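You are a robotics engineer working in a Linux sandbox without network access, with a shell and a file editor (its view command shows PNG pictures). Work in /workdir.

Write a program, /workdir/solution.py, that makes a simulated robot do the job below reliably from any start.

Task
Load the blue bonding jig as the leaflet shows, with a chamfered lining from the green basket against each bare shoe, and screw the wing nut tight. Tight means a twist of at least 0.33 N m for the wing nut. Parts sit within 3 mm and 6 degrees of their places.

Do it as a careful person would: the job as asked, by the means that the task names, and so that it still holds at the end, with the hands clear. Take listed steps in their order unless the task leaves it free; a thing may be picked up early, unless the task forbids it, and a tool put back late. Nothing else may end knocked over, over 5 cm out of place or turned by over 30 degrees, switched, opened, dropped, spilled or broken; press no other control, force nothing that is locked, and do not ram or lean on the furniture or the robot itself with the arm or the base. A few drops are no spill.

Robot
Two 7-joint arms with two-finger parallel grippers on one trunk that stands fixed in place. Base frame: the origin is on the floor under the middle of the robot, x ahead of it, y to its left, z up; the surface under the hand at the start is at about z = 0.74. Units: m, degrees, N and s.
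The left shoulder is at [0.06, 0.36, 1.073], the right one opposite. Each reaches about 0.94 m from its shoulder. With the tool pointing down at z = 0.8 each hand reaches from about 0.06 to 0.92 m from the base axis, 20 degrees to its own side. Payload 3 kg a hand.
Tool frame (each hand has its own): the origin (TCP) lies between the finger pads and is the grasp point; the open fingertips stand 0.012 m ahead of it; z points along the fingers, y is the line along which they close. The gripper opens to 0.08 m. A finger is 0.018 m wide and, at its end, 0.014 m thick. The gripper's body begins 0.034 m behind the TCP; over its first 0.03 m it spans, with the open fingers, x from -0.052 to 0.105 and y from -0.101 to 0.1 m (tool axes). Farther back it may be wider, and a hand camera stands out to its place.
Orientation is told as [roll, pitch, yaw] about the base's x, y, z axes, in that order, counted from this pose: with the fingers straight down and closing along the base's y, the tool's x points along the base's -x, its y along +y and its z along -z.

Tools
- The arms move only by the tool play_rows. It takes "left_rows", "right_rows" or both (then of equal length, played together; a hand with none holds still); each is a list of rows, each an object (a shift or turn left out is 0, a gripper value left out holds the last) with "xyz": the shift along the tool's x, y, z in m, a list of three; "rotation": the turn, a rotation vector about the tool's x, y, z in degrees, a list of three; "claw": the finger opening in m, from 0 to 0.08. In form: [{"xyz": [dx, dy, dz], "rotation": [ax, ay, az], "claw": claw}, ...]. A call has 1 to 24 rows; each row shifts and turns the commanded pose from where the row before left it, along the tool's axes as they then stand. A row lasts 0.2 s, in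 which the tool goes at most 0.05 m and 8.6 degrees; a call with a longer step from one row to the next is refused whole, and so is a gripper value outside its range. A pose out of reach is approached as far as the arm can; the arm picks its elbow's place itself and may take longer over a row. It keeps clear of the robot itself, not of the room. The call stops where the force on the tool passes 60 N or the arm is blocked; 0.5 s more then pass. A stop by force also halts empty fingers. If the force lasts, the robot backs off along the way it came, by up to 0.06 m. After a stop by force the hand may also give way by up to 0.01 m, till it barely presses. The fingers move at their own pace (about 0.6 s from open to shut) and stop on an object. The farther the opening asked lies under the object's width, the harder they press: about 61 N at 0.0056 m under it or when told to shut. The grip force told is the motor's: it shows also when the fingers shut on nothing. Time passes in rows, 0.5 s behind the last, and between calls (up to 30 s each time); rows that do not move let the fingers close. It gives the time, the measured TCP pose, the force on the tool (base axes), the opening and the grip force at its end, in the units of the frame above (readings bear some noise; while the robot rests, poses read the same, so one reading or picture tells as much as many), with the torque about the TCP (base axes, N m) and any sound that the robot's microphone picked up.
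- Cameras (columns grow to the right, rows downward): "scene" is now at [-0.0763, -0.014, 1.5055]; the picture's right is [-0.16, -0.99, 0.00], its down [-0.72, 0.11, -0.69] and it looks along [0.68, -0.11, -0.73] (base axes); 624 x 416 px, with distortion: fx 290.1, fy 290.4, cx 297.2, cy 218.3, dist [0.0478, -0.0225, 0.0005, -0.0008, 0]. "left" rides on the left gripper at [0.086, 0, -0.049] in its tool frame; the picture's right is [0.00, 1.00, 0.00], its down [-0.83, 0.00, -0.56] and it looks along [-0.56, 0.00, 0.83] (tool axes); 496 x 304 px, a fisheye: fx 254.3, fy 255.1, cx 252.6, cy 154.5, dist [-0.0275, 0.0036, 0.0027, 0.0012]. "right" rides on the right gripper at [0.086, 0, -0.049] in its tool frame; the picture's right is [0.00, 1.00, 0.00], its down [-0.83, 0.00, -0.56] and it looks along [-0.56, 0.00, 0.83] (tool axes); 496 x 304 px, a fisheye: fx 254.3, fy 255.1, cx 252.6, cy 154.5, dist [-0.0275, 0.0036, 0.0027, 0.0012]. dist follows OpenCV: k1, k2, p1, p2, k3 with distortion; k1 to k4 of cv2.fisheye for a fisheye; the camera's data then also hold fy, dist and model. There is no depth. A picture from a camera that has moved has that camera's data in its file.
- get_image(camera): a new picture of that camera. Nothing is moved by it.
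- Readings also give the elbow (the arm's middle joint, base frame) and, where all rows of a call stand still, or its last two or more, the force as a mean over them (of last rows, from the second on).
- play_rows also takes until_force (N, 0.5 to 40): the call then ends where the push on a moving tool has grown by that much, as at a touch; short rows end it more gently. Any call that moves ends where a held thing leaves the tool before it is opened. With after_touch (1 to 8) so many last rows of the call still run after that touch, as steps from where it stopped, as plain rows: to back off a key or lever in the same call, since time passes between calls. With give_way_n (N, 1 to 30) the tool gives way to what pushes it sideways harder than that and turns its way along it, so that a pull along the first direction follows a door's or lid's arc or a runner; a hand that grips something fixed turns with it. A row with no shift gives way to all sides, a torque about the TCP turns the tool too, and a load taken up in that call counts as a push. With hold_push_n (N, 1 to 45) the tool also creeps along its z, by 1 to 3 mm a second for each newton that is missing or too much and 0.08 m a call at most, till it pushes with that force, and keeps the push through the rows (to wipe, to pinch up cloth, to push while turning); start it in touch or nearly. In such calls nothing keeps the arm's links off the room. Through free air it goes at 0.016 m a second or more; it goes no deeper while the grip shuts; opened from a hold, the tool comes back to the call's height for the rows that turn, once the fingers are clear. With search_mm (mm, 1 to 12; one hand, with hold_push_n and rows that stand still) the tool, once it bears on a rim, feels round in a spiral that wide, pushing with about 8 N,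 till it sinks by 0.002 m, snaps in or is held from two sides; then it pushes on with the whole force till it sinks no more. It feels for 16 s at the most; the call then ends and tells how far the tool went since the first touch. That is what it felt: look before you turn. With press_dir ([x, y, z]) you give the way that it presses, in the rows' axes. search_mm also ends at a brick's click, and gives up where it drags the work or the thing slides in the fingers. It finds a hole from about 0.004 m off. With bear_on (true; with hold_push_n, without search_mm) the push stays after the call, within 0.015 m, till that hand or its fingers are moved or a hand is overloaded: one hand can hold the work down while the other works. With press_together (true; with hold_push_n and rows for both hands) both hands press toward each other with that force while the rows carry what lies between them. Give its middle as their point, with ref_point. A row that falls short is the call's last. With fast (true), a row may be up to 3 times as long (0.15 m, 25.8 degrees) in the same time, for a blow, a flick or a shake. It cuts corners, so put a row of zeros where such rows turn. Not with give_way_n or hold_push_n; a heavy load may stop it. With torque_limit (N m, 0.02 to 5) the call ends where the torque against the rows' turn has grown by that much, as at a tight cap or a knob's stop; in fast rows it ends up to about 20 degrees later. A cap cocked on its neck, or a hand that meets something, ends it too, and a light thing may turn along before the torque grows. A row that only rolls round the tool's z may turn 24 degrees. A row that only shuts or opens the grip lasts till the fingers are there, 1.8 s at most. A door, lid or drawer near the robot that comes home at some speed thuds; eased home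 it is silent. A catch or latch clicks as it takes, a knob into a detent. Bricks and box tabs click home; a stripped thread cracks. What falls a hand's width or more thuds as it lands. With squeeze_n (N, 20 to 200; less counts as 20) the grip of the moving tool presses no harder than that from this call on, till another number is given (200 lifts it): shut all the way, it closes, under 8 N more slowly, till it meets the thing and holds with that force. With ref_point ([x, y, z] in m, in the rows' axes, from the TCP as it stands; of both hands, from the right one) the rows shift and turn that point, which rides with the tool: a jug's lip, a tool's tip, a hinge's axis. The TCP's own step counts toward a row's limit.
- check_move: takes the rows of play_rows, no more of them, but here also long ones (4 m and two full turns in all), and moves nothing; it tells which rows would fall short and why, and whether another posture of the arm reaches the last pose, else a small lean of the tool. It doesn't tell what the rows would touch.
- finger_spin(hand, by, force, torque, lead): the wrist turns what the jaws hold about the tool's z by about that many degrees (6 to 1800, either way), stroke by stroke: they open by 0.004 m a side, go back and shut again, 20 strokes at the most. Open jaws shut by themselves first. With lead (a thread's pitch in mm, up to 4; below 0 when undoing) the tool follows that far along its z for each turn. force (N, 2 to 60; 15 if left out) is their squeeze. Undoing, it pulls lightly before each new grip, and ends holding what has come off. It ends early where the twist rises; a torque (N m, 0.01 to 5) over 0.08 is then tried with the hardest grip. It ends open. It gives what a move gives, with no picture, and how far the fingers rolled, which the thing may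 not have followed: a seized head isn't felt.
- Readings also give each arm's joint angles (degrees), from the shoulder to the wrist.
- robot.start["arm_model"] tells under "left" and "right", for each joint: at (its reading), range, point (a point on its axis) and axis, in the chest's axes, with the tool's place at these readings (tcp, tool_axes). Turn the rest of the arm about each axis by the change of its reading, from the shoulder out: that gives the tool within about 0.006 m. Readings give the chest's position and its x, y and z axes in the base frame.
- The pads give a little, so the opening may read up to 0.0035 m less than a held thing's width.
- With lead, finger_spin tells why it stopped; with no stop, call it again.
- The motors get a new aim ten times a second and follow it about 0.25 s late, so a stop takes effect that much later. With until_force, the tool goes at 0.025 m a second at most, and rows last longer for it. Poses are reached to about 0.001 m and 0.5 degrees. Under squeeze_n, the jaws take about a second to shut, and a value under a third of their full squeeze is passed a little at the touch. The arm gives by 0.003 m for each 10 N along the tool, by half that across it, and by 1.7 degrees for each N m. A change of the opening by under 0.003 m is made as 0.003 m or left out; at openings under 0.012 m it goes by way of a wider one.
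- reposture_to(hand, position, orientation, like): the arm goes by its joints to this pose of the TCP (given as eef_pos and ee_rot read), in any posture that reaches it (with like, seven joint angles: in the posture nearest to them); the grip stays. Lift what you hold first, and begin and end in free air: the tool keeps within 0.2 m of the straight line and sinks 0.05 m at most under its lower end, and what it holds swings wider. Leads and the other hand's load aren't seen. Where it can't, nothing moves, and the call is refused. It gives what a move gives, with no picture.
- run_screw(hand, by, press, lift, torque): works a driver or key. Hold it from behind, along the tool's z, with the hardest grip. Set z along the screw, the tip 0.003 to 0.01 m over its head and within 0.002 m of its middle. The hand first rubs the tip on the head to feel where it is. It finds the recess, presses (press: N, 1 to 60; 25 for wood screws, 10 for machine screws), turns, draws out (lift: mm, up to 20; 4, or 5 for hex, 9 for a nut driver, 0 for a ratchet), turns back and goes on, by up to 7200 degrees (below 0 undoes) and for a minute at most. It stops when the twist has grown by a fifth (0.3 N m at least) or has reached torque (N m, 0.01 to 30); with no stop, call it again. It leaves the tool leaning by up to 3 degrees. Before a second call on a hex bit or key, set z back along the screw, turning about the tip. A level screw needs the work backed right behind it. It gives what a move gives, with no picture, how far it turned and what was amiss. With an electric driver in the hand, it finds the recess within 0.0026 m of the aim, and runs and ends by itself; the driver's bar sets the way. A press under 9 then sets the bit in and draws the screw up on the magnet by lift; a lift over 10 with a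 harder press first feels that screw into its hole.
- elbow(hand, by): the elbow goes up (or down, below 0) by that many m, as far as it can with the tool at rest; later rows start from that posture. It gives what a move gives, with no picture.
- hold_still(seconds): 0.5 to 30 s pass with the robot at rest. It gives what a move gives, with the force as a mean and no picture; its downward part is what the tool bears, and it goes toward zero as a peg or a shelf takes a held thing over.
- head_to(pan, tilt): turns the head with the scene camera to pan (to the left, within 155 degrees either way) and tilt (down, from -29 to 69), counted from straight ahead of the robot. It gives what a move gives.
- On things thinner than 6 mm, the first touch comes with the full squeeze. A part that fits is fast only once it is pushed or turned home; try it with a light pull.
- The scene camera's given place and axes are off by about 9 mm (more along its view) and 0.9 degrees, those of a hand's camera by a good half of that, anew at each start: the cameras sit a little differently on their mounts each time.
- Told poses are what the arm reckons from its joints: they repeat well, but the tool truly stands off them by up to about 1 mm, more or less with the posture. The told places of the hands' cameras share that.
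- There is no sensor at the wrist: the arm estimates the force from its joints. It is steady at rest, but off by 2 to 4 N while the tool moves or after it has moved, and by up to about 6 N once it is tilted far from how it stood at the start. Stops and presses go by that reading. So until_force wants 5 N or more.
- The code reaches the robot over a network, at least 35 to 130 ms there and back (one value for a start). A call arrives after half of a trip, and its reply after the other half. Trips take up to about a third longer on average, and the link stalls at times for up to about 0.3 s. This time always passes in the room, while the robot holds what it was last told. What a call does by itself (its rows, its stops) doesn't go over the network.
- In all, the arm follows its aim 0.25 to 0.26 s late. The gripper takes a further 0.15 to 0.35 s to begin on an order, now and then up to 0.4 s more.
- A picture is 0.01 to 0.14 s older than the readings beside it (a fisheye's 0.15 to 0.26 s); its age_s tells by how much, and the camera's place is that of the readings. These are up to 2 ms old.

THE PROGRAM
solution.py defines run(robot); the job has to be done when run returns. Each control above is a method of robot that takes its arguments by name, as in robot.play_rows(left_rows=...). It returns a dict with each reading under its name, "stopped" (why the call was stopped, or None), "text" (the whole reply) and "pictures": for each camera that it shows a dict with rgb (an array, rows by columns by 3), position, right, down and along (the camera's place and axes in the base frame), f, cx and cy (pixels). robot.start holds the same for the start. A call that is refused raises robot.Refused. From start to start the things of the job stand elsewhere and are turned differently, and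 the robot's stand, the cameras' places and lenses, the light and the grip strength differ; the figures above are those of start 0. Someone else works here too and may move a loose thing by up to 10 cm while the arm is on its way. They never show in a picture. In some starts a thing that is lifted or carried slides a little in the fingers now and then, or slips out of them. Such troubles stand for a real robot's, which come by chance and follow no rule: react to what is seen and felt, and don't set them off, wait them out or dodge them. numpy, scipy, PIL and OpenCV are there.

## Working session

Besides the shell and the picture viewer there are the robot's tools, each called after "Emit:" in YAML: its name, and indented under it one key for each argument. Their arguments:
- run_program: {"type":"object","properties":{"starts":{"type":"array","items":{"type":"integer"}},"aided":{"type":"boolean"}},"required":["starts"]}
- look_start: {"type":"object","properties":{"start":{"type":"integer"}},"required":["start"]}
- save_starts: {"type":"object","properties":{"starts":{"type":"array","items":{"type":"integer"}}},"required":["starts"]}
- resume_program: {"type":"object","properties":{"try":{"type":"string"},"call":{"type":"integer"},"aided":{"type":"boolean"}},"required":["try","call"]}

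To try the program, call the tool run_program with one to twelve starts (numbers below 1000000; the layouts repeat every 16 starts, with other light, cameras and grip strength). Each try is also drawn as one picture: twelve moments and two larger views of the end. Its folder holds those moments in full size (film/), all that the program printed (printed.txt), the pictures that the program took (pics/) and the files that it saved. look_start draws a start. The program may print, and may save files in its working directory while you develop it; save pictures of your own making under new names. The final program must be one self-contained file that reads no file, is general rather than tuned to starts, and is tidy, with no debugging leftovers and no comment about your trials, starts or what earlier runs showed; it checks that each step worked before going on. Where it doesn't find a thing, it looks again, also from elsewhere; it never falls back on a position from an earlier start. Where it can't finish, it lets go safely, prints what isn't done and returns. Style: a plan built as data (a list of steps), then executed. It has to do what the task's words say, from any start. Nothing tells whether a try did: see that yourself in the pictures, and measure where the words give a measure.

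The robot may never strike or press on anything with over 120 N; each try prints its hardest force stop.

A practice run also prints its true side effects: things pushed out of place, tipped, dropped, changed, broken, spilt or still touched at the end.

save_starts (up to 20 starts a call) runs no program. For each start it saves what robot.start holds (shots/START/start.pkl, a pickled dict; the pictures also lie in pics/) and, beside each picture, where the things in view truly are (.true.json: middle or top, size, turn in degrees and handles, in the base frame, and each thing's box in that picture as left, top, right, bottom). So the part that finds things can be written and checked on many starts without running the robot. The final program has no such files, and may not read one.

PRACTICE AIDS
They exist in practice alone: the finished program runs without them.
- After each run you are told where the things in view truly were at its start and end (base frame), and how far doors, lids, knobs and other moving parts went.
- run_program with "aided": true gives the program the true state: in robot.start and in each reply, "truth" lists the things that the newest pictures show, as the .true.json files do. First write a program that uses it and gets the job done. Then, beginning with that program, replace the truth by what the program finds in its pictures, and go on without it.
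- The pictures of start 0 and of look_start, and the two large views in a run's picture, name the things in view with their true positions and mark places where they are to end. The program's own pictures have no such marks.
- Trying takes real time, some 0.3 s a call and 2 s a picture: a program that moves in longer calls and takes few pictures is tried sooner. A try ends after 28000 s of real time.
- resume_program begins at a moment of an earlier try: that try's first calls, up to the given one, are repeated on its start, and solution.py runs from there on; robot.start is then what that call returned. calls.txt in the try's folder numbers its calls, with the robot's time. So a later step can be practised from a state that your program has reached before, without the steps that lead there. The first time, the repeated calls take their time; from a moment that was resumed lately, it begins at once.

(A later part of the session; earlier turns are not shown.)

```bash
cd /workdir && cat build.sh final.sh tr.sh; cat dev/p0_doc.py dev/p1_geom.py dev/p2_models.py
```

```text
#!/bin/bash
cd /workdir; cat dev/p[0-9]*_*.py dev/devrun.py dev/$1.py > solution.py
if [ -n "$2" ]; then sed -i "s/^RESUME = None/RESUME = ('$2', $3)/" solution.py; python -c "
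import pickle; print('resume call', pickle.load(open('runs/$2/log.pkl','rb'))['states'][$3][0])"; fi
python -c "import solution"
python dev/lint.py
#!/bin/bash
cd /workdir; cat dev/p[0-9]*_*.py | grep -v 'print("DBG' > solution.py
python -c "import solution"; python dev/lint.py; wc solution.py; awk 'length>120' solution.py | wc -l
#!/bin/bash
# compact trace
grep -v "^   \[.*\] \[" runs/$1/dbg.txt | grep "shove\|choose\|Trouble\|width\|fallen\|== step\|DONE\|stopped\|DROP" | cut -c1-${2:-110}
"""Load the bonding jig: three shoes, the clamp ring, three linings, the spreader cone, the washer and the wing nut.

PLAN lists the steps and Job carries them out. Things are found by laying the edges of solid models on the edges in the
hand cameras' pictures. A part is looked at again before the grip, measured in the fingers, and checked on its seat;
one that has moved or fallen is searched for and taken anew.

Poses and points are in metres in the base frame; dimensions, margins and short ways are in mm; angles in degrees.
"""
import itertools
from contextlib import suppress
from dataclasses import dataclass, replace
from functools import cache

import cv2
import numpy as np
from scipy.ndimage import maximum_filter, uniform_filter1d
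from scipy.optimize import least_squares
from scipy.spatial import cKDTree
from scipy.spatial.transform import Rotation

MM = 0.001
UP, UPRIGHT = np.array([0.0, 0.0, 1.0]), np.eye(4)


# ---------------------------------------------------------------- poses (4 x 4 matrices)

def shift(x=0.0, y=0.0, z=0.0):
    pose = np.eye(4)
    pose[:3, 3] = x, y, z
    return pose


def turn(x=0.0, y=0.0, z=0.0):
    """A turn by a rotation vector in degrees."""
    pose = np.eye(4)
    pose[:3, :3] = Rotation.from_rotvec([x, y, z], degrees=True).as_matrix()
    return pose


def nudge(six):
    """A shift (mm) followed by a turn (degrees)."""
    return shift(*np.multiply(six[:3], MM)) @ turn(*six[3:])


def as_six(pose):
    return np.r_[pose[:3, 3] / MM, Rotation.from_matrix(pose[:3, :3]).as_rotvec(degrees=True)]


def inv(pose):
    out = np.eye(4)
    out[:3, :3] = pose[:3, :3].T
    out[:3, 3] = -pose[:3, :3].T @ pose[:3, 3]
    return out


def about(point, motion):
    """A motion given in the base's axes, made about a point."""
    return shift(*point) @ motion @ shift(*-np.asarray(point))


def carry(pose, points):
    return np.asarray(points, float) @ pose[:3, :3].T + pose[:3, 3]


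def heading(pose):
    return np.degrees(np.arctan2(pose[1, 0], pose[0, 0]))


def lean(pose):
    """The angle between a pose's z and the vertical."""
    return np.degrees(np.arccos(np.clip(pose[2, 2], -1, 1)))


def wrap(angle, period=360.0):
    return (angle + period / 2) % period - period / 2


def polar(radius, angle):
    angle = np.radians(angle)
    return np.stack([radius * np.cos(angle), radius * np.sin(angle)], -1)


# ---------------------------------------------------------------- solids (dimensions in mm)

EDGE_STEP = 0.8


def along(start, end):
    """Evenly spaced points on a straight edge, and their tangents."""
    start, end = np.asarray(start, float), np.asarray(end, float)
    length = np.linalg.norm(end - start)
    count = max(2, int(length / EDGE_STEP))
    part = (np.arange(count)[:, None] + 0.5) / count
    return start + part * (end - start), np.tile((end - start) / length, (count, 1))


def arc(radius, first=0.0, last=360.0, centre=(0.0, 0.0)):
    count = max(8, int(np.radians(abs(last - first)) * radius / EDGE_STEP))
    return polar(radius, np.linspace(first, last, count + 1)) + centre


def line(start, end):
    count = max(2, int(np.linalg.norm(np.subtract(end, start)) / EDGE_STEP))
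    return np.linspace(start, end, count + 1)


def at_height(curve, height):
    """A flat curve as an edge at a height: its points and tangents."""
    tangents = np.gradient(curve, axis=0)
    tangents /= np.linalg.norm(tangents, axis=1)[:, None]
    return np.c_[curve, np.full(len(curve), height)], np.c_[tangents, np.zeros(len(curve))]


class Region:
    """A flat area with a quick inside test; it is a little lean, so that no edge hides itself."""
    CELL = 0.1

    def __init__(self, outlines):
        self.origin = np.min(outlines[0], 0) - 1.0
        size = ((np.max(outlines[0], 0) + 1.0 - self.origin) / self.CELL).astype(int)
        cells = np.zeros(size[::-1], np.uint8)
        cv2.fillPoly(cells, [np.round((o - self.origin) / self.CELL).astype(np.int32) for o in outlines], 1)
        self.cells = cv2.erode(cells, cv2.getStructuringElement(cv2.MORPH_ELLIPSE, (7, 7))) > 0

    def holds(self, u, v):
        col = np.clip((u - self.origin[0]) / self.CELL + 0.5, 0, self.cells.shape[1] - 1).astype(int)
        row = np.clip((v - self.origin[1]) / self.CELL + 0.5, 0, self.cells.shape[0] - 1).astype(int)
        return self.cells[row, col]


class Prism:
    """A closed chain of curves drawn out along z, with holes given as chains."""

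    def __init__(self, chain, low, high, holes=(), place=np.eye(4)):
        self.chain, self.low, self.high, self.place = chain, low, high, place
        self.holes = [np.vstack([curve[:-1] for curve in hole]) for hole in holes]
        self.region = Region([np.vstack(chain)] + self.holes)

    def holds(self, points):
        x, y, z = np.moveaxis(points, -1, 0)
        return self.region.holds(x, y) & (z > self.low + 0.25) & (z < self.high - 0.25)

    def edges(self, eye):
        found = [at_height(c, z) for z in (self.high, self.low) for c in self.chain + self.holes]
        for curve in self.chain:
            step, ray = np.diff(curve, axis=0), curve[:-1] - eye[:2]
            facing = np.sign(step[:, 0] * ray[:, 1] - step[:, 1] * ray[:, 0])
            for corner in [curve[0], *curve[1:-1][facing[1:] * facing[:-1] < 0]]:
                found.append(along([*corner, self.low], [*corner, self.high]))
        return found


class Lathe:
    """A closed profile of (radius, height) turned about z."""

    def __init__(self, profile, place=np.eye(4)):
        self.profile, self.place = np.array(profile, float), place
        self.region = Region([np.where(self.profile[:, :1] > 0, self.profile, self.profile - [2, 0])])

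    def holds(self, points):
        return self.region.holds(np.hypot(points[..., 0], points[..., 1]), points[..., 2])

    def edges(self, eye):
        found = [at_height(arc(r), z) for r, z in self.profile if r > 0]
        bearing, away = np.degrees(np.arctan2(eye[1], eye[0])), np.hypot(*eye[:2])
        for (r0, z0), (r1, z1) in zip(self.profile, self.profile[1:]):
            if min(r0, r1) > 0 and abs(z1 - z0) > 3:
                at_eye = r0 + (r1 - r0) * (eye[2] - z0) / (z1 - z0)
                if abs(at_eye) < away:
                    spread = np.degrees(np.arccos(at_eye / away))
                    for side in (bearing - spread, bearing + spread):
                        found.append(along([*polar(r0, side), z0], [*polar(r1, side), z1]))
        return found


class Shape:
    """Solids and painted lines that make up one thing; points go in and out in metres."""

    def __init__(self, solids, marks=()):
        self.solids, self.marks = solids, list(marks)
        self.points = self.edges(np.array([0.3, 0.2, 0.5]))[0]
        self.box = np.array([self.points.min(0) - MM, self.points.max(0) + MM])
        self.middle = self.box.mean(0)
        cells = np.stack(np.meshgrid(*(np.arange(a, b, 2.5 * MM) for a, b in self.box.T)), -1).reshape(-1, 3)
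        self.cells = cells[self.holds(cells)]
        skin = [~self.holds(self.cells + 2.5 * MM * way) for way in np.vstack([np.eye(3), -np.eye(3)])]
        self.cloud = np.vstack([self.points[::2], self.cells[np.any(skin, 0)][::3]])

    def holds(self, points):
        inside = np.all((points > self.box[0]) & (points < self.box[1]), -1)
        near = points[inside] / MM
        inside[inside] = np.any([s.holds(carry(inv(s.place), near)) for s in self.solids], 0)
        return inside

    def edges(self, eye):
        """Points on the creases and outlines seen from eye, their tangents, and each one's curve."""
        found = list(self.marks)
        for solid in self.solids:
            found += [(carry(solid.place, p), t @ solid.place[:3, :3].T)
                      for p, t in solid.edges(carry(inv(solid.place), eye / MM))]
        curve = np.concatenate([np.full(len(p), i) for i, (p, _) in enumerate(found)])
        return np.vstack([p for p, _ in found]) * MM, np.vstack([t for _, t in found]), curve


def polygon(corners):
    return [line(a, b) for a, b in zip(corners, [*corners[1:], corners[0]])]


def block(x, y, z, place=np.eye(4)):
    return Prism(polygon([(x[0], y[0]), (x[1], y[0]), (x[1], y[1]), (x[0], y[1])]), *z, place=place)


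def sector(inner, outer, half):
    return [arc(outer, -half, half), line(polar(outer, half), polar(inner, half)),
            arc(inner, half, -half), line(polar(inner, -half), polar(outer, -half))]


def rounded(half_x, half_y, radius):
    """The chain round a rectangle with round corners."""
    corners = [arc(radius, 90 * i, 90 * i + 90, (sx * (half_x - radius), sy * (half_y - radius)))
               for i, (sx, sy) in enumerate([(1, 1), (-1, 1), (-1, -1), (1, -1)])]
    return [c for a, b in zip(corners, corners[1:] + corners[:1]) for c in (a, line(a[-1], b[0]))]


def peg(radius, height, taper, tip, at=(0.0, 0.0)):
    return Lathe([(0, 0), (radius, 0), (radius, height - taper), (tip, height), (0, height)], shift(*at))


# ---------------------------------------------------------------- the things of the job

PLATE, PLATE_THICK, STUD_HEIGHT, SHOE_HEIGHT = 74.0, 13.0, 51.2, 19.5
STATIONS = (60.0, 180.0, 300.0)
PIN_CIRCLE, BUSH_ANGLE, HOLE_ANGLE = 38.25, -40.0, 30.0

JIG = Shape(
    [block((-PLATE, PLATE), (-PLATE, PLATE), (-PLATE_THICK, 0)), peg(4.9, STUD_HEIGHT, 1.2, 3.9)]
    + [peg(3.77, 16.1, 3.0, 2.5, polar(PIN_CIRCLE, a + BUSH_ANGLE)) for a in STATIONS]
    + [peg(3.7, 12.3, 2.5, 2.5, polar(PIN_CIRCLE, a + HOLE_ANGLE)) for a in STATIONS]
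    + [Prism(sector(49.7, 54.1, 22.8), 0, 4.8, place=turn(z=a - 60)) for a in STATIONS]
    + [Prism(sector(49.8, 53.1, 21.3), 4.8, 8.0, place=turn(z=a - 60)) for a in STATIONS]
    + [Lathe([(0, 0), (5.2, 0), (5.2, 3.2), (0, 3.2)], shift(x, y)) for x in (-65, 65) for y in (-65, 65)])
BUSH, HOLE = polar(PIN_CIRCLE, BUSH_ANGLE), polar(PIN_CIRCLE, HOLE_ANGLE)
SHOE = Shape([Prism(sector(26.0, 48.6, 51.5), 0, SHOE_HEIGHT, [[arc(4.25, centre=BUSH)], [arc(4.42, centre=HOLE)]])],
             [at_height(arc(6.06, centre=BUSH), SHOE_HEIGHT)])
RING = Shape([Lathe([(54.7, 0), (60.4, 0), (60.4, 13.5), (55.1, 13.5)])])
LINING = Shape([Prism([arc(54.2, -29.3, 29.3), line(polar(54.2, 29.3), polar(51.8, 34.6)),
                       line(polar(51.8, 34.6), polar(50, 34.6)), arc(50, 34.6, -34.6),
                       line(polar(50, -34.6), polar(51.8, -34.6)), line(polar(51.8, -34.6), polar(54.2, -29.3))],
                      0, 19.2)])
CONE = Shape([Lathe([(5.4, 0), (19.8, 0), (25.0, 13.0), (28.7, 13.0), (28.7, 16.0), (14.9, 17.0), (14.9, 25.9),
                     (5.4, 25.9)])])
WASHER = Shape([Lathe([(5.4, 0), (14.9, 0), (14.9, 3.5), (5.4, 3.5)])])
WING = polygon([(9, 0.8), (16.7, 3.5), (24.4, 12.1), (23.8, 19), (21.3, 21.6), (16, 21.6), (9, 11.3)])
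NUT = Shape([Lathe([(5.2, 0), (10.4, 0), (10.4, 10.1), (5.2, 10.1)])]
            + [Prism(WING, -2, 2, place=turn(z=a) @ turn(x=90)) for a in (0, 180)])
REST = Shape([block((-21.6, 21.6), (-21.8, 21.8), (0, 3.2)), block((-21.6, 21.6), (-7.2, 7.2), (3.2, 11.5))])
BASKET = Shape([Prism(rounded(145.7, 98.9, 35), 71, 75, [rounded(140, 93.2, 29)])])

FINGER = Shape([Prism(polygon([(-0.4, 10.4), (-0.4, -4.8), (7.65, -4.8), (18.3, -21.6), (12.1, -21.6), (12.1, -36),
                               (25.9, -36), (25.9, -20.85), (13.8, -3.0), (13.8, 10.4)]), -8.45, 8.45,
                      place=turn(z=90) @ turn(x=90))],
               [along((x, 8.9, -4.8), (x, 8.9, 10.4)) for x in (-8.45, 8.45)])
```

```bash
cd /workdir && cat dev/p3_vision.py dev/p5_hand.py
```

```text
# ---------------------------------------------------------------- pictures

class View:
    """A picture with its camera; mount corrects the camera's told pose."""

    def __init__(self, picture, mount=np.eye(4)):
        self.rgb = np.asarray(picture["rgb"], np.float32)
        axes = np.array([picture[k] for k in ("right", "down", "along")], float).T
        self.told = shift(*picture["position"])
        self.told[:3, :3] = Rotation.from_matrix(axes).as_matrix()
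        self.pose = self.told @ mount
        self.focal = np.array([picture["f"], picture.get("fy", picture["f"])], float)
        self.centre = np.array([picture["cx"], picture["cy"]], float)
        self.dist = np.array(picture.get("dist", np.zeros(5)), float)
        self.fisheye = picture.get("model") == "fisheye"
        self.usable = np.ones(self.rgb.shape[:2], np.uint8)
        self.usable[:3] = self.usable[-3:] = self.usable[:, :3] = self.usable[:, -3:] = 0
        if self.fisheye:
            rows, cols = np.indices(self.usable.shape)
            self.usable[np.hypot(cols - self.centre[0], rows - self.centre[1]) > 0.95 * self.focal[0]] = 0
        self.fingers, self.fields = [], {}

    def pixels(self, points):
        """Where points given in the camera's frame show in the picture."""
        x, y, z = np.moveaxis(points, -1, 0)
        if self.fisheye:
            off = np.hypot(x, y) + 1e-12
            angle = np.arctan2(off, z)
            scale = angle * np.polyval([*self.dist[3::-1], 1], angle ** 2) / off
            flat = np.stack([x * scale, y * scale], -1)
        else:
            k1, k2, p1, p2, k3 = self.dist
            x, y = x / np.maximum(z, 1e-6), y / np.maximum(z, 1e-6)
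            r2 = np.minimum(x * x + y * y, 2.0)
            scale = np.polyval([k3, k2, k1, 1], r2)
            flat = np.stack([x * scale + 2 * p1 * x * y + p2 * (r2 + 2 * x * x),
                             y * scale + 2 * p2 * x * y + p1 * (r2 + 2 * y * y)], -1)
        return np.clip(flat * self.focal + self.centre, -9999, 9999)

    def project(self, points):
        return self.pixels(carry(inv(self.pose), points))

    def sample(self, pixels, image=None, method=cv2.INTER_CUBIC):
        image = self.rgb if image is None else image
        grid = pixels.astype(np.float32).reshape(len(pixels), -1, 2)
        return cv2.remap(image, grid, None, method).reshape(pixels.shape[:-1] + image.shape[2:])

    def shows(self, pixels):
        return self.sample(pixels, self.usable, cv2.INTER_NEAREST) > 0

    def edges(self, blur):
        if blur not in self.fields:
            self.fields[blur] = edge_field(self.rgb, blur) * self.usable[..., None]
        return self.fields[blur]

    def neutral(self):
        """The colour that grey has in this picture, going by the black and white of the fingers."""
        pixels = self.project(np.vstack([carry(pose, shape.cloud) for shape, pose in self.fingers]))
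        seen = self.sample(pixels[self.shows(pixels)])
        seen = np.maximum(seen[seen.max(1) < 240], 0) + 4
        return 100 * np.median(seen / seen.mean(1)[:, None], 0)

    def shows_well(self, point):
        """Whether a point is near and in the middle part of the picture, clear of the fingers."""
        across, down = self.project(point[None])[0] - self.centre
        return abs(across) < 170 and -115 < down < 55 and np.linalg.norm(point - self.pose[:3, 3]) < 0.35


SIGHT_STEPS = np.r_[np.arange(0.6, 8, 0.6), np.arange(8, 110, 1.5)] * MM


def in_sight(points, eye, bodies):
    """Which points no body (shape, pose) hides from the eye."""
    clear = np.ones(len(points), bool)
    for shape, pose in bodies:
        starts = carry(inv(pose), points)
        rays = carry(inv(pose), eye) - starts
        rays = rays / np.linalg.norm(rays, axis=1)[:, None] + 1e-12
        planes = (shape.box[:, None] - starts) / rays
        entry, leave = np.maximum(planes.min(0).max(1), 0), planes.max(0).min(1)
        test = clear & (entry < leave)
        path = starts[test, None] + rays[test, None] * (entry[test, None] + SIGHT_STEPS)[..., None]
        clear[test] = ~shape.holds(path).any(1)
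    return clear


class Match:
    """The edges that a shape should show in a view, each paired with the edge found nearest to it."""
    PITCH = 0.5

    def __init__(self, view, camera, shape, pose, others, reach):
        self.view = view
        to_camera = inv(camera) @ pose
        points, tangents, curve = shape.edges(inv(to_camera)[:3, 3])
        pixels = view.pixels(carry(to_camera, points))
        keep = view.shows(pixels)
        keep[keep] = in_sight(carry(pose, points[keep]), camera[:3, 3], [(shape, pose), *others])
        self.points, self.tangents, self.curve, pixels = points[keep], tangents[keep], curve[keep], pixels[keep]
        self.count = len(pixels)
        if self.count < 5:
            self.normals, self.targets = np.zeros((self.count, 2)), pixels
            self.weights = self.strength = self.offsets = np.zeros(self.count)
            return
        run = view.pixels(carry(to_camera, self.points + self.tangents * EDGE_STEP * MM)) - pixels
        length = np.linalg.norm(run, axis=1) + 1e-9
        self.normals = np.c_[-run[:, 1], run[:, 0]] / length[:, None]
        self.offsets, self.strength = self.search(pixels, reach)
        self.targets = pixels + self.normals * self.offsets[:, None]
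        self.weights = np.clip((self.strength - 1.5) / 6, 0, 1) * np.sqrt(np.minimum(length, 2.0) / 2)
        self.weights *= np.where(self.crowded(pixels), 0.25, 1.0)

    def search(self, pixels, reach):
        """Across each edge point: the offset and strength of the best change of colour."""
        steps = np.arange(-reach - 1.5, reach + 1.6, self.PITCH)
        probes = pixels[:, None] + self.normals[:, None] * steps[:, None]
        profiles = self.view.sample(probes)
        breaks = np.flatnonzero((np.diff(self.curve) != 0) | (np.linalg.norm(np.diff(pixels, axis=0), axis=1) > 6))
        profiles = np.vstack([uniform_filter1d(p, 5, 0, mode="nearest") for p in np.split(profiles, breaks + 1)])
        change = np.linalg.norm(profiles[:, 4:] + profiles[:, 3:-1] - profiles[:, 1:-3] - profiles[:, :-4], axis=2) / 3
        steps = steps[3:-3]
        left, mid, right = change[:, :-2], change[:, 1:-1], change[:, 2:]
        peaks = np.where((mid >= left) & (mid >= right) & self.view.shows(probes[:, 3:-3]), mid, 0)
        best = np.arange(len(pixels)), np.argmax(np.minimum(peaks, 25) * np.exp(-(steps / reach) ** 2), 1)
        fine = 0.5 * (left[best] - right[best]) / np.minimum(left[best] - 2 * mid[best] + right[best], -1e-6)
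        return steps[best[1]] + np.clip(fine, -1, 1) * self.PITCH, peaks[best]

    def crowded(self, pixels):
        """Edge points that have another edge running close beside them."""
        a, b = cKDTree(pixels).query_pairs(2.5, output_type="ndarray").T
        beside = (self.curve[a] != self.curve[b]) & (np.abs(np.sum(self.normals[a] * self.normals[b], 1)) > 0.7)
        flags = np.zeros(len(pixels), bool)
        flags[a[beside]] = flags[b[beside]] = True
        return flags

    def errors(self, camera, pose):
        pixels = self.view.pixels(carry(inv(camera) @ pose, self.points))
        return np.sum((pixels - self.targets) * self.normals, 1)

    def support(self):
        """The share of the expected edge points that the picture bears out."""
        return float(np.mean((np.abs(self.offsets) < 1.0) & (self.strength > 3.5))) if self.count >= 5 else 0.0


def fit_edges(sightings, spread, reaches):
    """Find the unknowns x (0 expected, spread each) that lay the models' edges on the pictures'.

    sightings(x) lists (view, camera pose, shape, pose, other bodies). Returns x and the last matches.
    """
    spread = np.array(spread, float)
    x = np.zeros(len(spread))
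    for reach in reaches:
        matches = [Match(*sighting, reach) for sighting in sightings(x)]
        for _ in range(3):
            errors = lambda y: np.concatenate([m.errors(s[1], s[3]) for m, s in zip(matches, sightings(y))])
            now = errors(x)
            slopes = np.stack([errors(x + 0.01 * step) - now for step in np.eye(len(x))], 1) / 0.01
            weights = np.concatenate([m.weights for m in matches]) ** 2 / (1 + (now / (0.3 * reach)) ** 2) ** 2
            normal = slopes.T @ (slopes * weights[:, None]) + np.diag(spread ** -2)
            x = x - np.linalg.solve(normal, slopes.T @ (weights * now) + x / spread ** 2)
    return x, [Match(*sighting, 2.0) for sighting in sightings(x)]


def edge_field(rgb, blur, faint=2.5):
    """Per pixel the edge's doubled direction as a vector: long at a clear edge, short at a faint one."""
    smooth = cv2.GaussianBlur(rgb, (0, 0), 0.8)
    gx, gy = (cv2.Sobel(smooth, cv2.CV_32F, *order, scale=0.125) for order in ((1, 0), (0, 1)))
    field = np.dstack([(gx * gx - gy * gy).sum(2), 2 * (gx * gy).sum(2)])
    return cv2.GaussianBlur(field / ((gx * gx + gy * gy).sum(2) + faint ** 2)[..., None], (0, 0), blur)


def doubled_normal(run):
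    """The doubled direction, as in edge_field, of edges that run along these picture vectors."""
    angle = 2 * np.arctan2(run[..., 0], -run[..., 1])
    return np.stack([np.cos(angle), np.sin(angle)], -1)


def expected_edges(view, shape, pose, others, most=200):
    """Some points on the edges that a view should show of a shape, and their doubled directions there."""
    eye = view.pose[:3, 3]
    points, tangents, _ = shape.edges(carry(inv(pose), eye))
    points, tangents = carry(pose, points[::2]), tangents[::2] @ pose[:3, :3].T
    keep = in_sight(points, eye, [(shape, pose), *others]) & view.shows(view.project(points))
    keep = np.flatnonzero(keep)[::1 + keep.sum() // most]
    return points[keep], doubled_normal(view.project(points[keep] + tangents[keep] * MM) - view.project(points[keep]))


def best_shift(views, shape, poses, shifts, others=(), blur=1.0):
    """Try each pose at each shift (base frame); return the best score and pose."""
    best = -1.0, poses[0]
    for pose in poses:
        scores, count = np.zeros(len(shifts)), 0
        for view in views:
            points, wanted = expected_edges(view, shape, pose, [*others, *view.fingers])
            if len(points) >= 8:
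                found = view.sample(view.project(points + shifts[:, None]), view.edges(blur), cv2.INTER_LINEAR)
                scores, count = scores + np.einsum("spk,pk->s", found, wanted), count + len(points)
        if count and scores.max() / count > best[0]:
            best = scores.max() / count, shift(*shifts[scores.argmax()]) @ pose
    return best


def best_turn(views, shape, pose, steps, shifts, others):
    """For each of the steps (degrees), turn and shift a pose the way that fits best."""
    for step in steps:
        poses = [pose @ about(shape.middle, turn(*step * axis)) for axis in (np.zeros(3), *np.eye(3), *-np.eye(3))]
        pose = best_shift(views, shape, poses, shifts, others)[1]
    return pose


def grid(*spans, step=1.0):
    """All shifts (m) within these spans (mm) along x, y and z."""
    return np.array(list(itertools.product(*(np.arange(-s, s + step / 2, step) for s in spans)))) * MM


# ---------------------------------------------------------------- the hands

DOWN = turn(y=180)
FINGERTIP, OPEN = 12.0, 80.0
FINGER_BOXES = np.array([[(-9, 0, -4), (9, 14, 12)], [(-10, 6, -13), (10, 21, -4)],
                         [(-10.5, 11, -36), (10.5, 26, -13)]])
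BODY_BOXES = MM * np.array([[(-19, -102, -116), (19, 102, -34)], [(-31, -80, -105), (31, 80, -70)],
                            [(-53, -18, -82), (-28, 18, -44)], [(72, -14, -84), (110, 14, -49)],
                            [(25, -6, -98), (80, 6, -68)], [(-50, -50, -280), (50, 90, -105)]])
STRIDE, LOADED_STRIDE, NEAR_STRIDE, CREEP, SWING = 40.0, 25.0, 10.0, 1.7, 8.0
TOUCH, FIRM_TOUCH, GENTLE, HARD = 8.0, 12.0, 20.0, 200.0
UPPER_ARM, FOREARM, FOREARM_CRANK, WRIST_OFFSET, HAND_LENGTH = 0.327, 0.393, 12.0, 0.088, 0.207


class Trouble(Exception):
    """An attempt that has to be given up and made anew."""


class Hopeless(Trouble):
    """A trouble that no new attempt will mend."""


def tool_pose(point, yaw, pitch=0.0, roll=0.0):
    return shift(*point) @ turn(z=yaw) @ turn(y=pitch) @ turn(x=roll) @ DOWN


def raised(pose, by):
    return shift(z=by * MM) @ pose


def at_least(pose, height):
    return shift(z=max(height - pose[2, 3], 0)) @ pose


def yaw_of(pose):
    """The heading of a tool that points more or less down."""
    return np.degrees(np.arctan2(-pose[1, 0] - pose[0, 1], pose[1, 1] - pose[0, 0]))


def yaw_and_tilt(pose):
    """A tool's orientation as a heading and a tilt (rotation vector) from pointing down at that heading."""
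    return yaw_of(pose), as_six(turn(z=-yaw_of(pose)) @ pose @ DOWN)[3:]


def hand_boxes(opening, narrowest=None):
    """Boxes (tool frame) round the hand, with the room that its fingers sweep between two openings."""
    finger = FINGER_BOXES + np.array([[0, opening if narrowest is None else narrowest, 0], [0, opening, 0]]) / 2
    return np.concatenate([finger * MM, np.sort(finger * [MM, -MM, MM], 1), BODY_BOXES])


def lowest(pose, boxes):
    """The height of the boxes' lowest corner."""
    return pose[2, 3] + (boxes * pose[2, :3]).min(1).sum(1).min()


def gap(pose, boxes, points):
    """The least distance (mm, 40 at most) from the points to the boxes."""
    points = carry(inv(pose), points)
    points = points[np.all((points > boxes.min((0, 1)) - 0.04) & (points < boxes.max((0, 1)) + 0.04), 1)]
    beyond = np.maximum(np.maximum(boxes[:, :1] - points, points - boxes[:, 1:]), 0)
    return np.sqrt(np.einsum("bpk,bpk->bp", beyond, beyond).min(initial=0.04 ** 2)) / MM


def crowding(pose, boxes, clouds):
    """How close the boxes come to the clouds (points, margin); infinite inside a margin."""
    cost = 0.0
    for points, margin in clouds:
        spare = gap(pose, boxes, points) / margin - 1
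        if spare < 0:
            return np.inf
        cost += 2 * np.exp(-1.5 * spare)
    return cost


def cheapest(options, extra):
    """Of the options (cost, item) the one that costs least together with extra(item); (inf, None) if none does."""
    best = np.inf, None
    for cost, item in sorted(options, key=lambda option: option[0]):
        if cost >= best[0]:
            break
        cost += extra(item)
        if cost < best[0]:
            best = cost, item
    return best


class Hand:
    """One arm: its readings, the pose it was last told to take (aim), its camera and its moves."""

    def __init__(self, robot, side):
        self.robot, self.side, self.sign = robot, side, 1 if side == "left" else -1
        start = robot.start
        self.shoulder = np.add(start["chest position"], start["arm_model"][side]["point"][1])
        self.ranges = np.array(start["arm_model"][side]["range"])
        self.read(start)
        self.aim = self.pose
        self.camera = inv(self.pose) @ View(start["pictures"][side]).told
        self.mount, self.calibrated, self.calibrations = np.eye(4), False, 0
        self.park = tool_pose((0.30, 0.66 * self.sign, 1.08), 50 * self.sign)
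        self.home, self.home_joints = tool_pose((0.5, 0.33 * self.sign, 1.1), 0), self.joints

    def read(self, reply):
        roll, pitch, yaw = reply[self.side + "_ee_rot"]
        self.pose = tool_pose(reply[self.side + "_eef_pos"], yaw, pitch, roll)
        self.opening = reply[self.side + "_grip_width"] / MM
        self.joints = list(reply[self.side + "_joint angles"])
        self.force = np.array(reply[self.side + "_ft_force"]); self.moment = np.array(reply[self.side + "_moment"])  # print("DBG

    def posture(self, pose):
        """The distance from the shoulder to the wrist, and the angle by which the hand bends down from the forearm."""
        axis = pose[:3, 2]
        flange = pose[:3, 3] - HAND_LENGTH * axis - self.shoulder
        stretch = np.hypot(flange @ axis, np.linalg.norm(flange - (flange @ axis) * axis) - WRIST_OFFSET)
        away = np.linalg.norm(flange[:2])
        outward = np.arctan2(axis[:2] @ flange[:2] / away, -axis[2])
        to_wrist = np.arctan2(away - WRIST_OFFSET * np.cos(outward), WRIST_OFFSET * np.sin(outward) - flange[2])
        at_wrist = np.arccos(min((FOREARM ** 2 - UPPER_ARM ** 2 + stretch ** 2) / (2 * FOREARM * stretch), 1))
        return stretch, np.degrees(to_wrist - at_wrist - outward) - FOREARM_CRANK

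    def bearing(self, point):
        return np.degrees(np.arctan2(point[1] - self.shoulder[1], point[0] - self.shoulder[0]))

    def twist(self, pose):
        """The tool's heading against the arm's, counted from the middle of the wrist's range."""
        return wrap(yaw_of(pose) - self.bearing(pose[:3, 3] - HAND_LENGTH * pose[:3, 2]) + 55 * self.sign)

    def strain(self, pose, slack=0.0):
        """How awkward a pose is for this arm; infinite out of its reach or far from pointing down."""
        if pose[2, 2] > -0.55 + 0.01 * slack:
            return np.inf
        stretch, bend = self.posture(pose)
        twist, across = abs(self.twist(pose)), -self.sign * self.bearing(pose[:3, 3])
        if max(225 - stretch / MM, stretch / MM - 708, twist - 170, 2 * (across - 60), -24 - bend) > slack:
            return np.inf
        return (50 * max(stretch - 0.66, 0.28 - stretch, 0) + 0.15 * max(twist - 145, 0) + 0.004 * twist
                + 0.1 * max(across - 45, 0) + 0.12 * max(10 - bend, 0))

    def wound_up(self):
        """Whether the arm has left its usual posture or has a joint at its end."""
        shoulder = self.joints[0] + self.sign * self.bearing(self.pose[:3, 3])
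        return (max(abs(shoulder) - 20, abs(self.joints[2]), abs(self.joints[4]) - 15) > 80
                or np.abs(self.ranges.T - self.joints).min() < 1.5)

    def reposture(self):
        self.read(self.robot.reposture_to(hand=self.side, position=self.home[:3, 3].tolist(), orientation=[0, 0, 0],
                                          like=self.home_joints))
        self.aim = self.pose

    def path(self, start, goal, stride):
        """The poses, one a row, from start to goal; the heading goes round the way that the wrist allows."""
        (yaw, tilt), (end_yaw, end_tilt) = yaw_and_tilt(start), yaw_and_tilt(goal)
        swing, way = wrap(end_yaw - yaw), goal[:3, 3] - start[:3, 3]
        if abs(swing) > 10 or np.linalg.norm(way[:2]) > 0.05:
            free = self.twist(goal) - self.twist(start) + self.bearing(goal[:3, 3]) - self.bearing(start[:3, 3])
            swing += 360 * round((free - swing) / 360)
        turning = abs(swing) + np.linalg.norm(end_tilt - tilt)
        count = int(max(np.linalg.norm(way) / (stride * MM), turning / SWING)) + 1
        return [shift(*(start[:3, 3] + part * way)) @ turn(z=yaw + part * swing)
                @ turn(*(tilt + part * (end_tilt - tilt))) @ DOWN for part in np.arange(1, count + 1) / count]

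    def play(self, poses, opening=None, **options):
        """Play the poses as rows, with one opening or one for each; returns why they were stopped, or None."""
        steps = list(zip(poses, np.broadcast_to(opening, len(poses))))
        for first in range(0, len(steps), 24):
            rows = []
            for pose, claw in steps[first:first + 24]:
                step, self.aim = as_six(inv(self.aim) @ pose), pose
                rows.append({"xyz": (step[:3] * MM).tolist(), "rotation": step[3:].tolist()})
                if claw is not None:
                    rows[-1]["claw"] = float(np.clip(claw, 0, OPEN) * MM)
            reply = self.robot.play_rows(**{self.side + "_rows": rows}, **options)
            self.read(reply)
            if reply["stopped"]:
                self.aim = self.pose
                return reply["stopped"]
        off = as_six(inv(self.aim) @ self.pose)
        if np.linalg.norm(off[:3]) > 8 or np.linalg.norm(off[3:]) > 4:
            self.aim = self.pose
            return "the arm fell short"
        return None

    def move(self, *goals, stride=STRIDE, opening=None):
        """Go through free air by straight lines, coming to rest at each goal; the aim is kept from drifting off."""
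        poses = [self.aim]
        for goal in goals:
            if np.abs(as_six(inv(poses[-1]) @ goal)).max() > 0.05:
                poses += self.path(poses[-1], goal, stride) + [goal]
        stopped = self.play(poses[1:] or poses, opening)
        if stopped:
            raise Trouble(f"the {self.side} arm was held up: {stopped}")
        if len(poses) > 5:
            self.aim = self.aim @ nudge(0.6 * as_six(inv(self.aim) @ self.pose))

    def trim(self, goal, within=0.35):
        """Go to a goal close by, and take up what the arm's dead band leaves."""
        for gain in (1.0, 0.8, 0.8):
            off = as_six(inv(self.pose) @ goal)
            if np.hypot(*off[:2]) < within and abs(off[2]) < 2 * within and np.abs(off[3:]).max() < 1.2 * within:
                return
            self.move(self.aim @ nudge(gain * off), stride=NEAR_STRIDE)

    def lower(self, by, until=TOUCH):
        """Creep straight down; returns how much of the way (mm) is left where something was touched."""
        start, end = self.aim, self.pose[2, 3] - by * MM
        stopped = self.play(self.path(start, raised(start, -by), CREEP), until_force=until)
        if stopped and "row's line" in stopped:
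            self.aim = raised(start, (self.pose[2, 3] - start[2, 3]) / MM)
        return (self.pose[2, 3] - end) / MM if stopped else 0.0

    def roll(self, by, step=23.0, lead=0.0, **options):
        """Turn clockwise about the fingers' axis, advancing by lead (mm) for each full turn."""
        angles = np.linspace(0, by, int(abs(by) / step) + 2)[1:]
        return self.play([self.aim @ shift(z=lead * MM * a / 360) @ turn(z=a) for a in angles], **options)

    def grip(self, opening, squeeze=HARD):
        self.play([self.aim], opening, squeeze_n=squeeze)

    def look(self):
        view = View(self.robot.get_image(camera=self.side)["pictures"][self.side], self.mount)
        view.tool = view.told @ inv(self.camera)
        view.fingers = [(FINGER, view.tool @ turn(z=side) @ shift(y=self.opening * MM / 2)) for side in (0, 180)]
        return view

    def looking_at(self, target, distance, yaw, pitch):
        """The tool's pose with the target straight before its camera."""
        pose = tool_pose((0, 0, 0), yaw, pitch)
        return shift(*(target - carry(pose @ self.camera @ self.mount, (0, 0, distance)))) @ pose
```

```bash
cd /workdir && sed -n 1,340p dev/p8_job.py
```

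```text
# ---------------------------------------------------------------- doing the job

HOVER, ATTEMPTS, WOUND_BACK = 55.0, 14, 140.0
LOOSE_PARTS_HEIGHT, CLUTTER_HEIGHT = 0.029, 0.048
FEELERS = MM * np.array([(0, 0), (0, 0), (1.4, 0), (-1.4, 0), (0, 1.4), (0, -1.4)])


@dataclass
class Way:
    """How a part gets to a seat: grasp is the tool's pose at the grip, held the part's pose in the tool."""
    hand: Hand
    grip: Grip
    part: Part
    grasp: np.ndarray
    held: np.ndarray
    seat: np.ndarray


class Job:
    def __init__(self, robot):
        self.robot, self.bench = robot, Bench()
        self.hands = [Hand(robot, "right"), Hand(robot, "left")]
        self.active, self.scene = None, None
        self.way, self.holding = None, False
        self.failures = []          # ways that ended in trouble
        self.pushes = []            # pushes that have been made
        self.troubles = Trouble, robot.Refused, ValueError, IndexError      # the last two: a fit with nothing to go by

    # ------------------------------------------------------------ getting about

    def travel(self, hand, goal, load=None, opening=None):
        """Rise, cross at the least height that clears everything, and come down on the goal."""
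        bench, start, boxes = self.bench, hand.aim, hand_boxes(max(hand.opening, opening or 0), 0)
        if load is not None:
            boxes = np.concatenate([boxes, [[load.min(0), load.max(0)]]])
        clouds = bench.clouds(margin=7.0)

        def clear(pose):
            unseen = LOOSE_PARTS_HEIGHT if bench.from_stud(pose[:3, 3]) < 0.26 else CLUTTER_HEIGHT
            return (np.isfinite(hand.strain(pose, 12)) and lowest(pose, boxes) > bench.table + unseen
                    and lowest(pose, BODY_BOXES) > bench.table + CLUTTER_HEIGHT
                    and np.isfinite(crowding(pose, boxes, clouds)))

        bearing = hand.bearing((start[:3, 3] + goal[:3, 3]) / 2)
        detours = [[]] + [[tool_pose((*(hand.shoulder[:2] + polar(away, bearing)), 0), yaw_of(like))]
                          for away in (0.55, 0.42) for like in (start, goal)]
        heights = bench.table + np.arange(0.06 if load is None else 0.044, 0.33, 0.009)
        for detour, height in itertools.product(detours, heights):
            stops = [at_least(pose, height) for pose in (start, *detour, goal)]
            if all(map(clear, stops)) and all(clear(p) for a, b in zip(stops, stops[1:]) for p in hand.path(a, b, 15)):
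                hand.move(*stops, goal, stride=STRIDE if load is None else LOADED_STRIDE, opening=opening)
                return
        raise Trouble(f"the {hand.side} hand has no clear way")

    def unwind(self, hand):
        """Bring an arm that has wound itself up back to its first posture, high over the table."""
        if hand.wound_up():
            with suppress(Trouble):
                hand.move(at_least(hand.aim, self.bench.table + 0.27), stride=LOADED_STRIDE)
            hand.reposture()
            print("DBG unwound", hand.joints)

    def reluctance(self, hand):
        """What it costs to change to a hand; much, if its camera could not be calibrated."""
        return 2 * (hand is not self.active) + (not hand.calibrated) * (1.5 + 20 * hand.calibrations)

    def use(self, hand):
        """Make this the hand at work: the other one goes aside, and this one's camera is calibrated."""
        if self.active:
            self.unwind(self.active)
        if self.active not in (None, hand):
            self.travel(self.active, self.active.park)
        self.active = hand
        if not hand.calibrated:
            self.calibrate(hand)

    def viewpoint(self, hand, target, distance, yaw, pitch):
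        """The cost and the pose of the best look at a target, near this heading (from the arm's) and pitch."""
        bench, boxes, clouds = self.bench, hand_boxes(OPEN), self.bench.clouds(margin=15.0)

        def hindrance(pose):
            if lowest(pose, boxes) < bench.table + 0.088:
                return np.inf
            return crowding(pose, boxes, clouds) + 3 * bench.screened(target, (pose @ hand.camera)[:3, 3])

        poses = [(0.03 * abs(y) + 0.1 * abs(p) + hand.strain(pose), pose)
                 for y in (0, 25, -25, 50, -50) for p in (0, -10, -20, -30, -40) if pitch + p > -26
                 for pose in [hand.looking_at(target, distance, hand.bearing(target) + yaw + y, pitch + p)]]
        return cheapest(poses, hindrance)

    # ------------------------------------------------------------ finding things

    def get_bearings(self):
        """Put both arms aside and find the jig, the basket and the leaflets with the head's camera."""
        for hand in self.hands:
            hand.move(hand.park, opening=OPEN)
        pan, tilt = self.robot.start["head pan, tilt"]
        for turned in (0, 30, -30, 60, -60):
            if turned:
                self.robot.head_to(pan=pan + turned, tilt=tilt)
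            self.scene = View(self.robot.get_image(camera="scene")["pictures"]["scene"])
            jig = find_blue_plate(self.scene, Map((0.6, 0), 0.7, 0.003), TABLE_GUESS + PLATE_THICK * MM)
            if jig is not None:
                self.bench.set_jig(jig)
                self.map_room()
                return
        raise Trouble("the blue jig was not found")

    def map_room(self):
        """Place the basket and the leaflets by the head's picture, shifted so that its jig falls on the known one."""
        bench, jig = self.bench, self.bench.jig[:3, 3]
        shown = find_blue_plate(self.scene, Map(jig, 0.2, 0.003), jig[2])
        if shown is not None:
            self.scene.pose = shift(*(jig - shown[:3, 3])) @ self.scene.pose
        bench.boards = find_boards(self.scene, Map(jig, 0.8, 0.016), bench.table)
        guess, = scan(self.scene, Map(jig, 0.5, 0.004), BASKET, BASKETS.tint, bench.table, np.arange(0, 180, 3), 1)
        bench.basket = Part(BASKETS, guess)

    def calibrate(self, hand):
        """Look at the jig from several sides to learn where it is and how the hand's camera truly sits."""
        bench, first = self.bench, not any(h.calibrated for h in self.hands)
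        views, spotted, guess = [], [], bench.jig
        hand.calibrations += 1
        for distance, yaw, pitch in ((0.21, 0, 25), (0.17, -75, 22), (0.17, 0, -15), (0.17, 75, 22), (0.17, 60, -5),
                                     (0.19, -45, 0), (0.24, 30, 15), (0.24, -30, 15)):
            pose = self.viewpoint(hand, guess[:3, 3] + 0.01 * UP, distance, yaw, pitch)[1]
            if pose is None or len(views) == 5:
                continue
            self.travel(hand, pose, opening=OPEN)
            view = hand.look()
            unsure = first and not views
            if unsure:
                plate = find_blue_plate(view, Map(guess[:3, 3], 0.16, 0.002), guess[2, 3])
                guess = guess if plate is None else plate
            others = [(p.kind.shape, p.pose) for p in bench.placed]
            support, jig = spot_jig(view, guess, others, (0, 90, 180, 270) if unsure else (0,))
            if support > 0.6:
                views, spotted, guess = views + [view], spotted + [jig], level(jig)
        if len(views) < 3:
            raise Trouble(f"the {hand.side} camera does not make out the jig")
        hand.mount, jig = calibrate(views, spotted)
        hand.calibrated = True
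        print("DBG calibrated", hand.side, len(views), as_six(hand.mount), as_six(jig))
        if first:
            bench.set_jig(jig)
            self.map_room()

    def find_basket(self):
        """Find the basket, and measure it from two more sides, since one view may cut off its ends."""
        bench = self.bench
        bench.basket.quality = 0.0
        self.survey({BASKETS: 1}, bench.basket.middle)
        if views := [view for yaw in (50, -50) if (view := self.look_at(bench.basket.middle, 0.25, yaw, 18))]:
            bench.measure_basket(views)

    def take_stock(self):
        self.use(self.hands[0])
        self.find_basket()
        self.survey({SHOES: 3, RINGS: 1, CONES: 1, WASHERS: 1, NUTS: 1})

    def look_at(self, spot, distance, yaw, pitch):
        """A view of a spot by the hand that has it easier, or None if neither gets there."""
        looks = [(cost + 2 * self.reluctance(hand), hand, pose) for hand in self.hands
                 for cost, pose in [self.viewpoint(hand, spot, distance, yaw, pitch)] if pose is not None]
        if looks:
            _, hand, pose = min(looks, key=lambda look: look[0])
            self.use(hand)
            with suppress(Trouble):
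                self.travel(hand, pose, opening=OPEN)
                return hand.look()
        return None

    def survey(self, wanted, near=None):
        """Look over the table, outward from a place, till as many of each kind are known as wanted."""
        bench = self.bench
        missing = lambda: [kind for kind, count in wanted.items() if len(bench.known(kind)) < count]
        away = bench.jig[:3, 3] - bench.basket.middle
        spots = bench.spots_round(bench.jig[:3, 3] + 0.13 * away / np.linalg.norm(away) if near is None else near)
        for yaw, distance in ((0, 0.27), (60, 0.22), (-60, 0.22)):
            views = []
            for spot in spots[:40 if yaw == 0 else 9]:
                if not missing():
                    return
                if not any(v.shows_well(spot) for v in views) and (view := self.look_at(spot, distance, yaw, 22)):
                    views.append(view)
                    for kind in missing():
                        bench.notice(view, kind)
                    print("DBG survey", spot, [(p.kind.name, round(p.quality, 2)) for p in bench.loose])
            if missing() and yaw == 0:      # a doubtful sighting may stand in the missing part's place
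                bench.loose = [part for part in bench.loose if part.quality > SURE]

    def search(self):
        """Look for the part that has gone astray: round its last place from three sides, then all over the table."""
        bench, lost = self.bench, self.bench.astray
        if lost.kind is LININGS:
            self.find_basket()
        for spot in bench.spots_round(lost.middle)[:9]:
            views = [view for yaw in (-50, 0, 50) if (view := self.look_at(spot, 0.22, yaw, 22 - abs(yaw) / 3))]
            if len(views) > 1:
                if lost.kind is WASHERS and bench.rest is not None:
                    bench.rest = bench.rest_in(views, bench.rest[:3, 3], 40, bench.bodies(), bench.rest)
                bench.notice_fallen(views, spot)
            for view in views:
                if bench.astray:
                    bench.notice(view, lost.kind)
            if not bench.astray:
                return
        self.survey({lost.kind: len(bench.known(lost.kind)) + 1}, lost.middle)
        bench.astray = None

    def find(self, kind):
        """The parts of a kind to choose from; one that lies on the jig goes first."""
        bench = self.bench
        if not bench.astray and not bench.known(kind):
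            self.survey({kind: 1}, bench.basket.middle if kind is LININGS else None)
            if not bench.known(kind):
                bench.astray = Part(kind, bench.basket.pose if kind is LININGS else bench.jig)
        if bench.astray:
            self.search()
        if not bench.known(kind):
            raise Hopeless(f"no {kind.name} was found")
        return [part for part in bench.known(kind) if bench.from_stud(part.cloud).min() < 0.065] or bench.known(kind)

    # ------------------------------------------------------------ choosing a way

    def grasp_cost(self, hand, grip, part, grasp):
        boxes, grasp = hand_boxes(grip.opening, grip.width), raised(grasp, part.kind.graze)
        cost = self.bench.table_cost(grasp, boxes) + 0.1 * hand.strain(raised(grasp, HOVER), 8)
        if not np.isfinite(cost) or gap(grasp, BODY_BOXES, part.cloud) < 4:
            return np.inf
        way_in = (gap(raised(grasp, by), hand_boxes(grip.opening), part.cloud) for by in (0, 6, 12))
        if lean(part.pose) > 10 and min(way_in) < 0.5:
            return np.inf
        cost += 8 * min(self.bench.screened(part.cloud[::20], (raised(grasp, 12) @ hand.camera)[:3, 3]), 0.6)
        for failed in self.failures:
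            cost += 3 * (failed.hand is hand) * np.exp(-np.sum((as_six(inv(failed.grasp) @ grasp) / 25) ** 2))
        clouds = self.bench.clouds(without=part)
        return cost + crowding(grasp, boxes, clouds) + 2 * max(2.5 - gap(grasp, boxes, clouds[-1][0]), 0)

    def release(self, grip, part, tool):
        """The cost of letting a part go with the tool at this pose, and how far (mm) above it that has to be."""
        bench, fall, boxes = self.bench, part.kind.fall, hand_boxes(grip.loose, grip.width)
        if not np.isfinite(bench.table_cost(raised(tool, fall), boxes)):
            return np.inf, fall
        clouds = bench.clouds(without=part)
        cost = lambda by, clouds: bench.table_cost(raised(tool, by), boxes) + crowding(raised(tool, by), boxes, clouds)
        free = lambda by: np.isfinite(cost(by, clouds))
        low, high = 0.0, 0.0 if free(0) else fall
        if not free(high):
            return np.inf, fall
        while high - low > 0.6:
            low, high = (low, (low + high) / 2) if free((low + high) / 2) else ((low + high) / 2, high)
        return 0.12 * high + cost(high, clouds[:-1]), high

    def best_seat(self, hand, grip, part, seats, twist):
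        """The cost of putting a held part on the easiest seat, and that seat; the wrist is now at this twist."""
        twist, weight = (WOUND_BACK, 0.05) if part.kind is NUTS else (twist, 0.003)
        ends = [(hand.strain(seat @ grip.pose), seat) for place in seats for seat in part.kind.spun(place)]
        ends = [(cost + weight * abs(hand.twist(seat @ grip.pose) - twist), seat)
                for cost, seat in ends if np.isfinite(cost)]
        return cheapest(ends, lambda seat: self.release(grip, part, seat @ grip.pose)[0])

    def chooser(self, grips, parts):
        """A function that gives the easiest way to bring one of the parts to one of some seats, or None."""
        @cache
        def best_grasp(hand, grip):
            costs, motions = grip.slack
            grasps = [(hand.strain(grasp) + cost, (part, grasp))
                      for part in parts for pose in part.kind.spun(part.pose) @ grip.pose if pose[2, 2] < 0
                      for cost, grasp in zip(costs, pose @ motions)]
            return cheapest(grasps, lambda item: self.grasp_cost(hand, grip, *item))

        def choose(seats):
            ways = {}

            def effort(option):
                hand, grip = option
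                if all((seat @ grip.pose)[2, 2] >= 0 for seat in seats):
                    return np.inf
                taking, taken = best_grasp(hand, grip)
                if taken is None:
                    return np.inf
                putting, seat = self.best_seat(hand, grip, taken[0], seats, hand.twist(taken[1]))
                ways[option] = Way(hand, grip, *taken, inv(grip.pose), seat)
                return taking + putting

            options = [(self.reluctance(hand) + grip.cost, (hand, grip)) for hand in self.hands for grip in grips]
            option = cheapest(options, effort)[1]
            print("DBG choose", option[0].side, as_six(option[1].pose @ shift(z=0.012))[:3], option[1].opening, "lean", *(round(lean(p)) for p in (ways[option].part.pose, ways[option].seat, ways[option].grasp @ DOWN, ways[option].seat @ option[1].pose @ DOWN))) if option and parts[0].quality else 0
            return ways.get(option)

        return choose

    def way_for(self, parts, seats):
        """A way to a seat on the jig or else to a better place on the table, and which it is; None if there is none."""
        kind = parts[0].kind
        choose = self.chooser(kind.grips, [part for part in parts if lean(part.pose) < 10])
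        if way := (kind is LININGS and choose(seats[:1])) or choose(seats):
            return way, True
        for part in sorted(parts, key=lambda part: lean(part.pose)):
            choose = self.chooser([*kind.grips, *kind.other_grips], [part])
            for places in self.bench.free_places(part):
                while way := choose(places):
                    if lean(way.seat) > 1 or self.chooser(kind.grips, [Part(kind, way.seat)])(seats):
                        return way, False
                    places = [place for place in places if misfit(kind, place, way.seat)[1] > 1]
        return None

    # ------------------------------------------------------------ pushing

    def stroke(self, thing, push, turned, clouds):
        """The cost of a push with the tool turned this way, and the hand with its poses and openings along it.

        While one finger drags a part over the basket's bottom, the other stays at the wall and holds the basket back.
        """
        bench, length, found = self.bench, np.linalg.norm(push.by) / MM, (np.inf, None)
        corner = -np.sign(turned[2, :3].round(2)) * FINGER_BOXES[0, 1] * MM
        start, way = shift(*push.place) @ turned @ shift(*-corner), push.by / length
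        pries, gone = push.drags and bench.in_basket(thing.middle), np.linspace(0, length + 4, 10)
        if pries and abs(start[:3, 0] @ way) > 0.1 * MM:
            return found
        while not push.drags and gap(start, hand_boxes(0), thing.cloud) < 2.5:
            start = shift(*-3 * way) @ start
        hand = min(self.hands, key=lambda hand: self.reluctance(hand) + hand.strain(start))
        for first in range(0, 45 if pries else 1, 4):
            cost, openings = self.reluctance(hand), first + pries * gone
            poses = [shift(*by * way) @ start @ shift(y=-np.copysign(opening / 2 * MM, start[:3, 1] @ way))
                     for by, opening in zip(gone, openings)]
            for i, by in itertools.product((0, 9, 4), (-4 * push.drags, 25)):
                pose, boxes = raised(poses[i], by), hand_boxes(openings[i])
                cost += (hand.strain(pose) + bench.table_cost(pose, boxes) + crowding(pose, boxes, clouds)) / 6
                if np.isinf(cost):
                    return found
            found = cost, (hand, poses, openings)
        return found

    def shove(self, thing, pushes, outlook=lambda *by: 0):
        """Give a thing the easiest push, counting what its shift costs afterward; returns whether a hand could."""
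```

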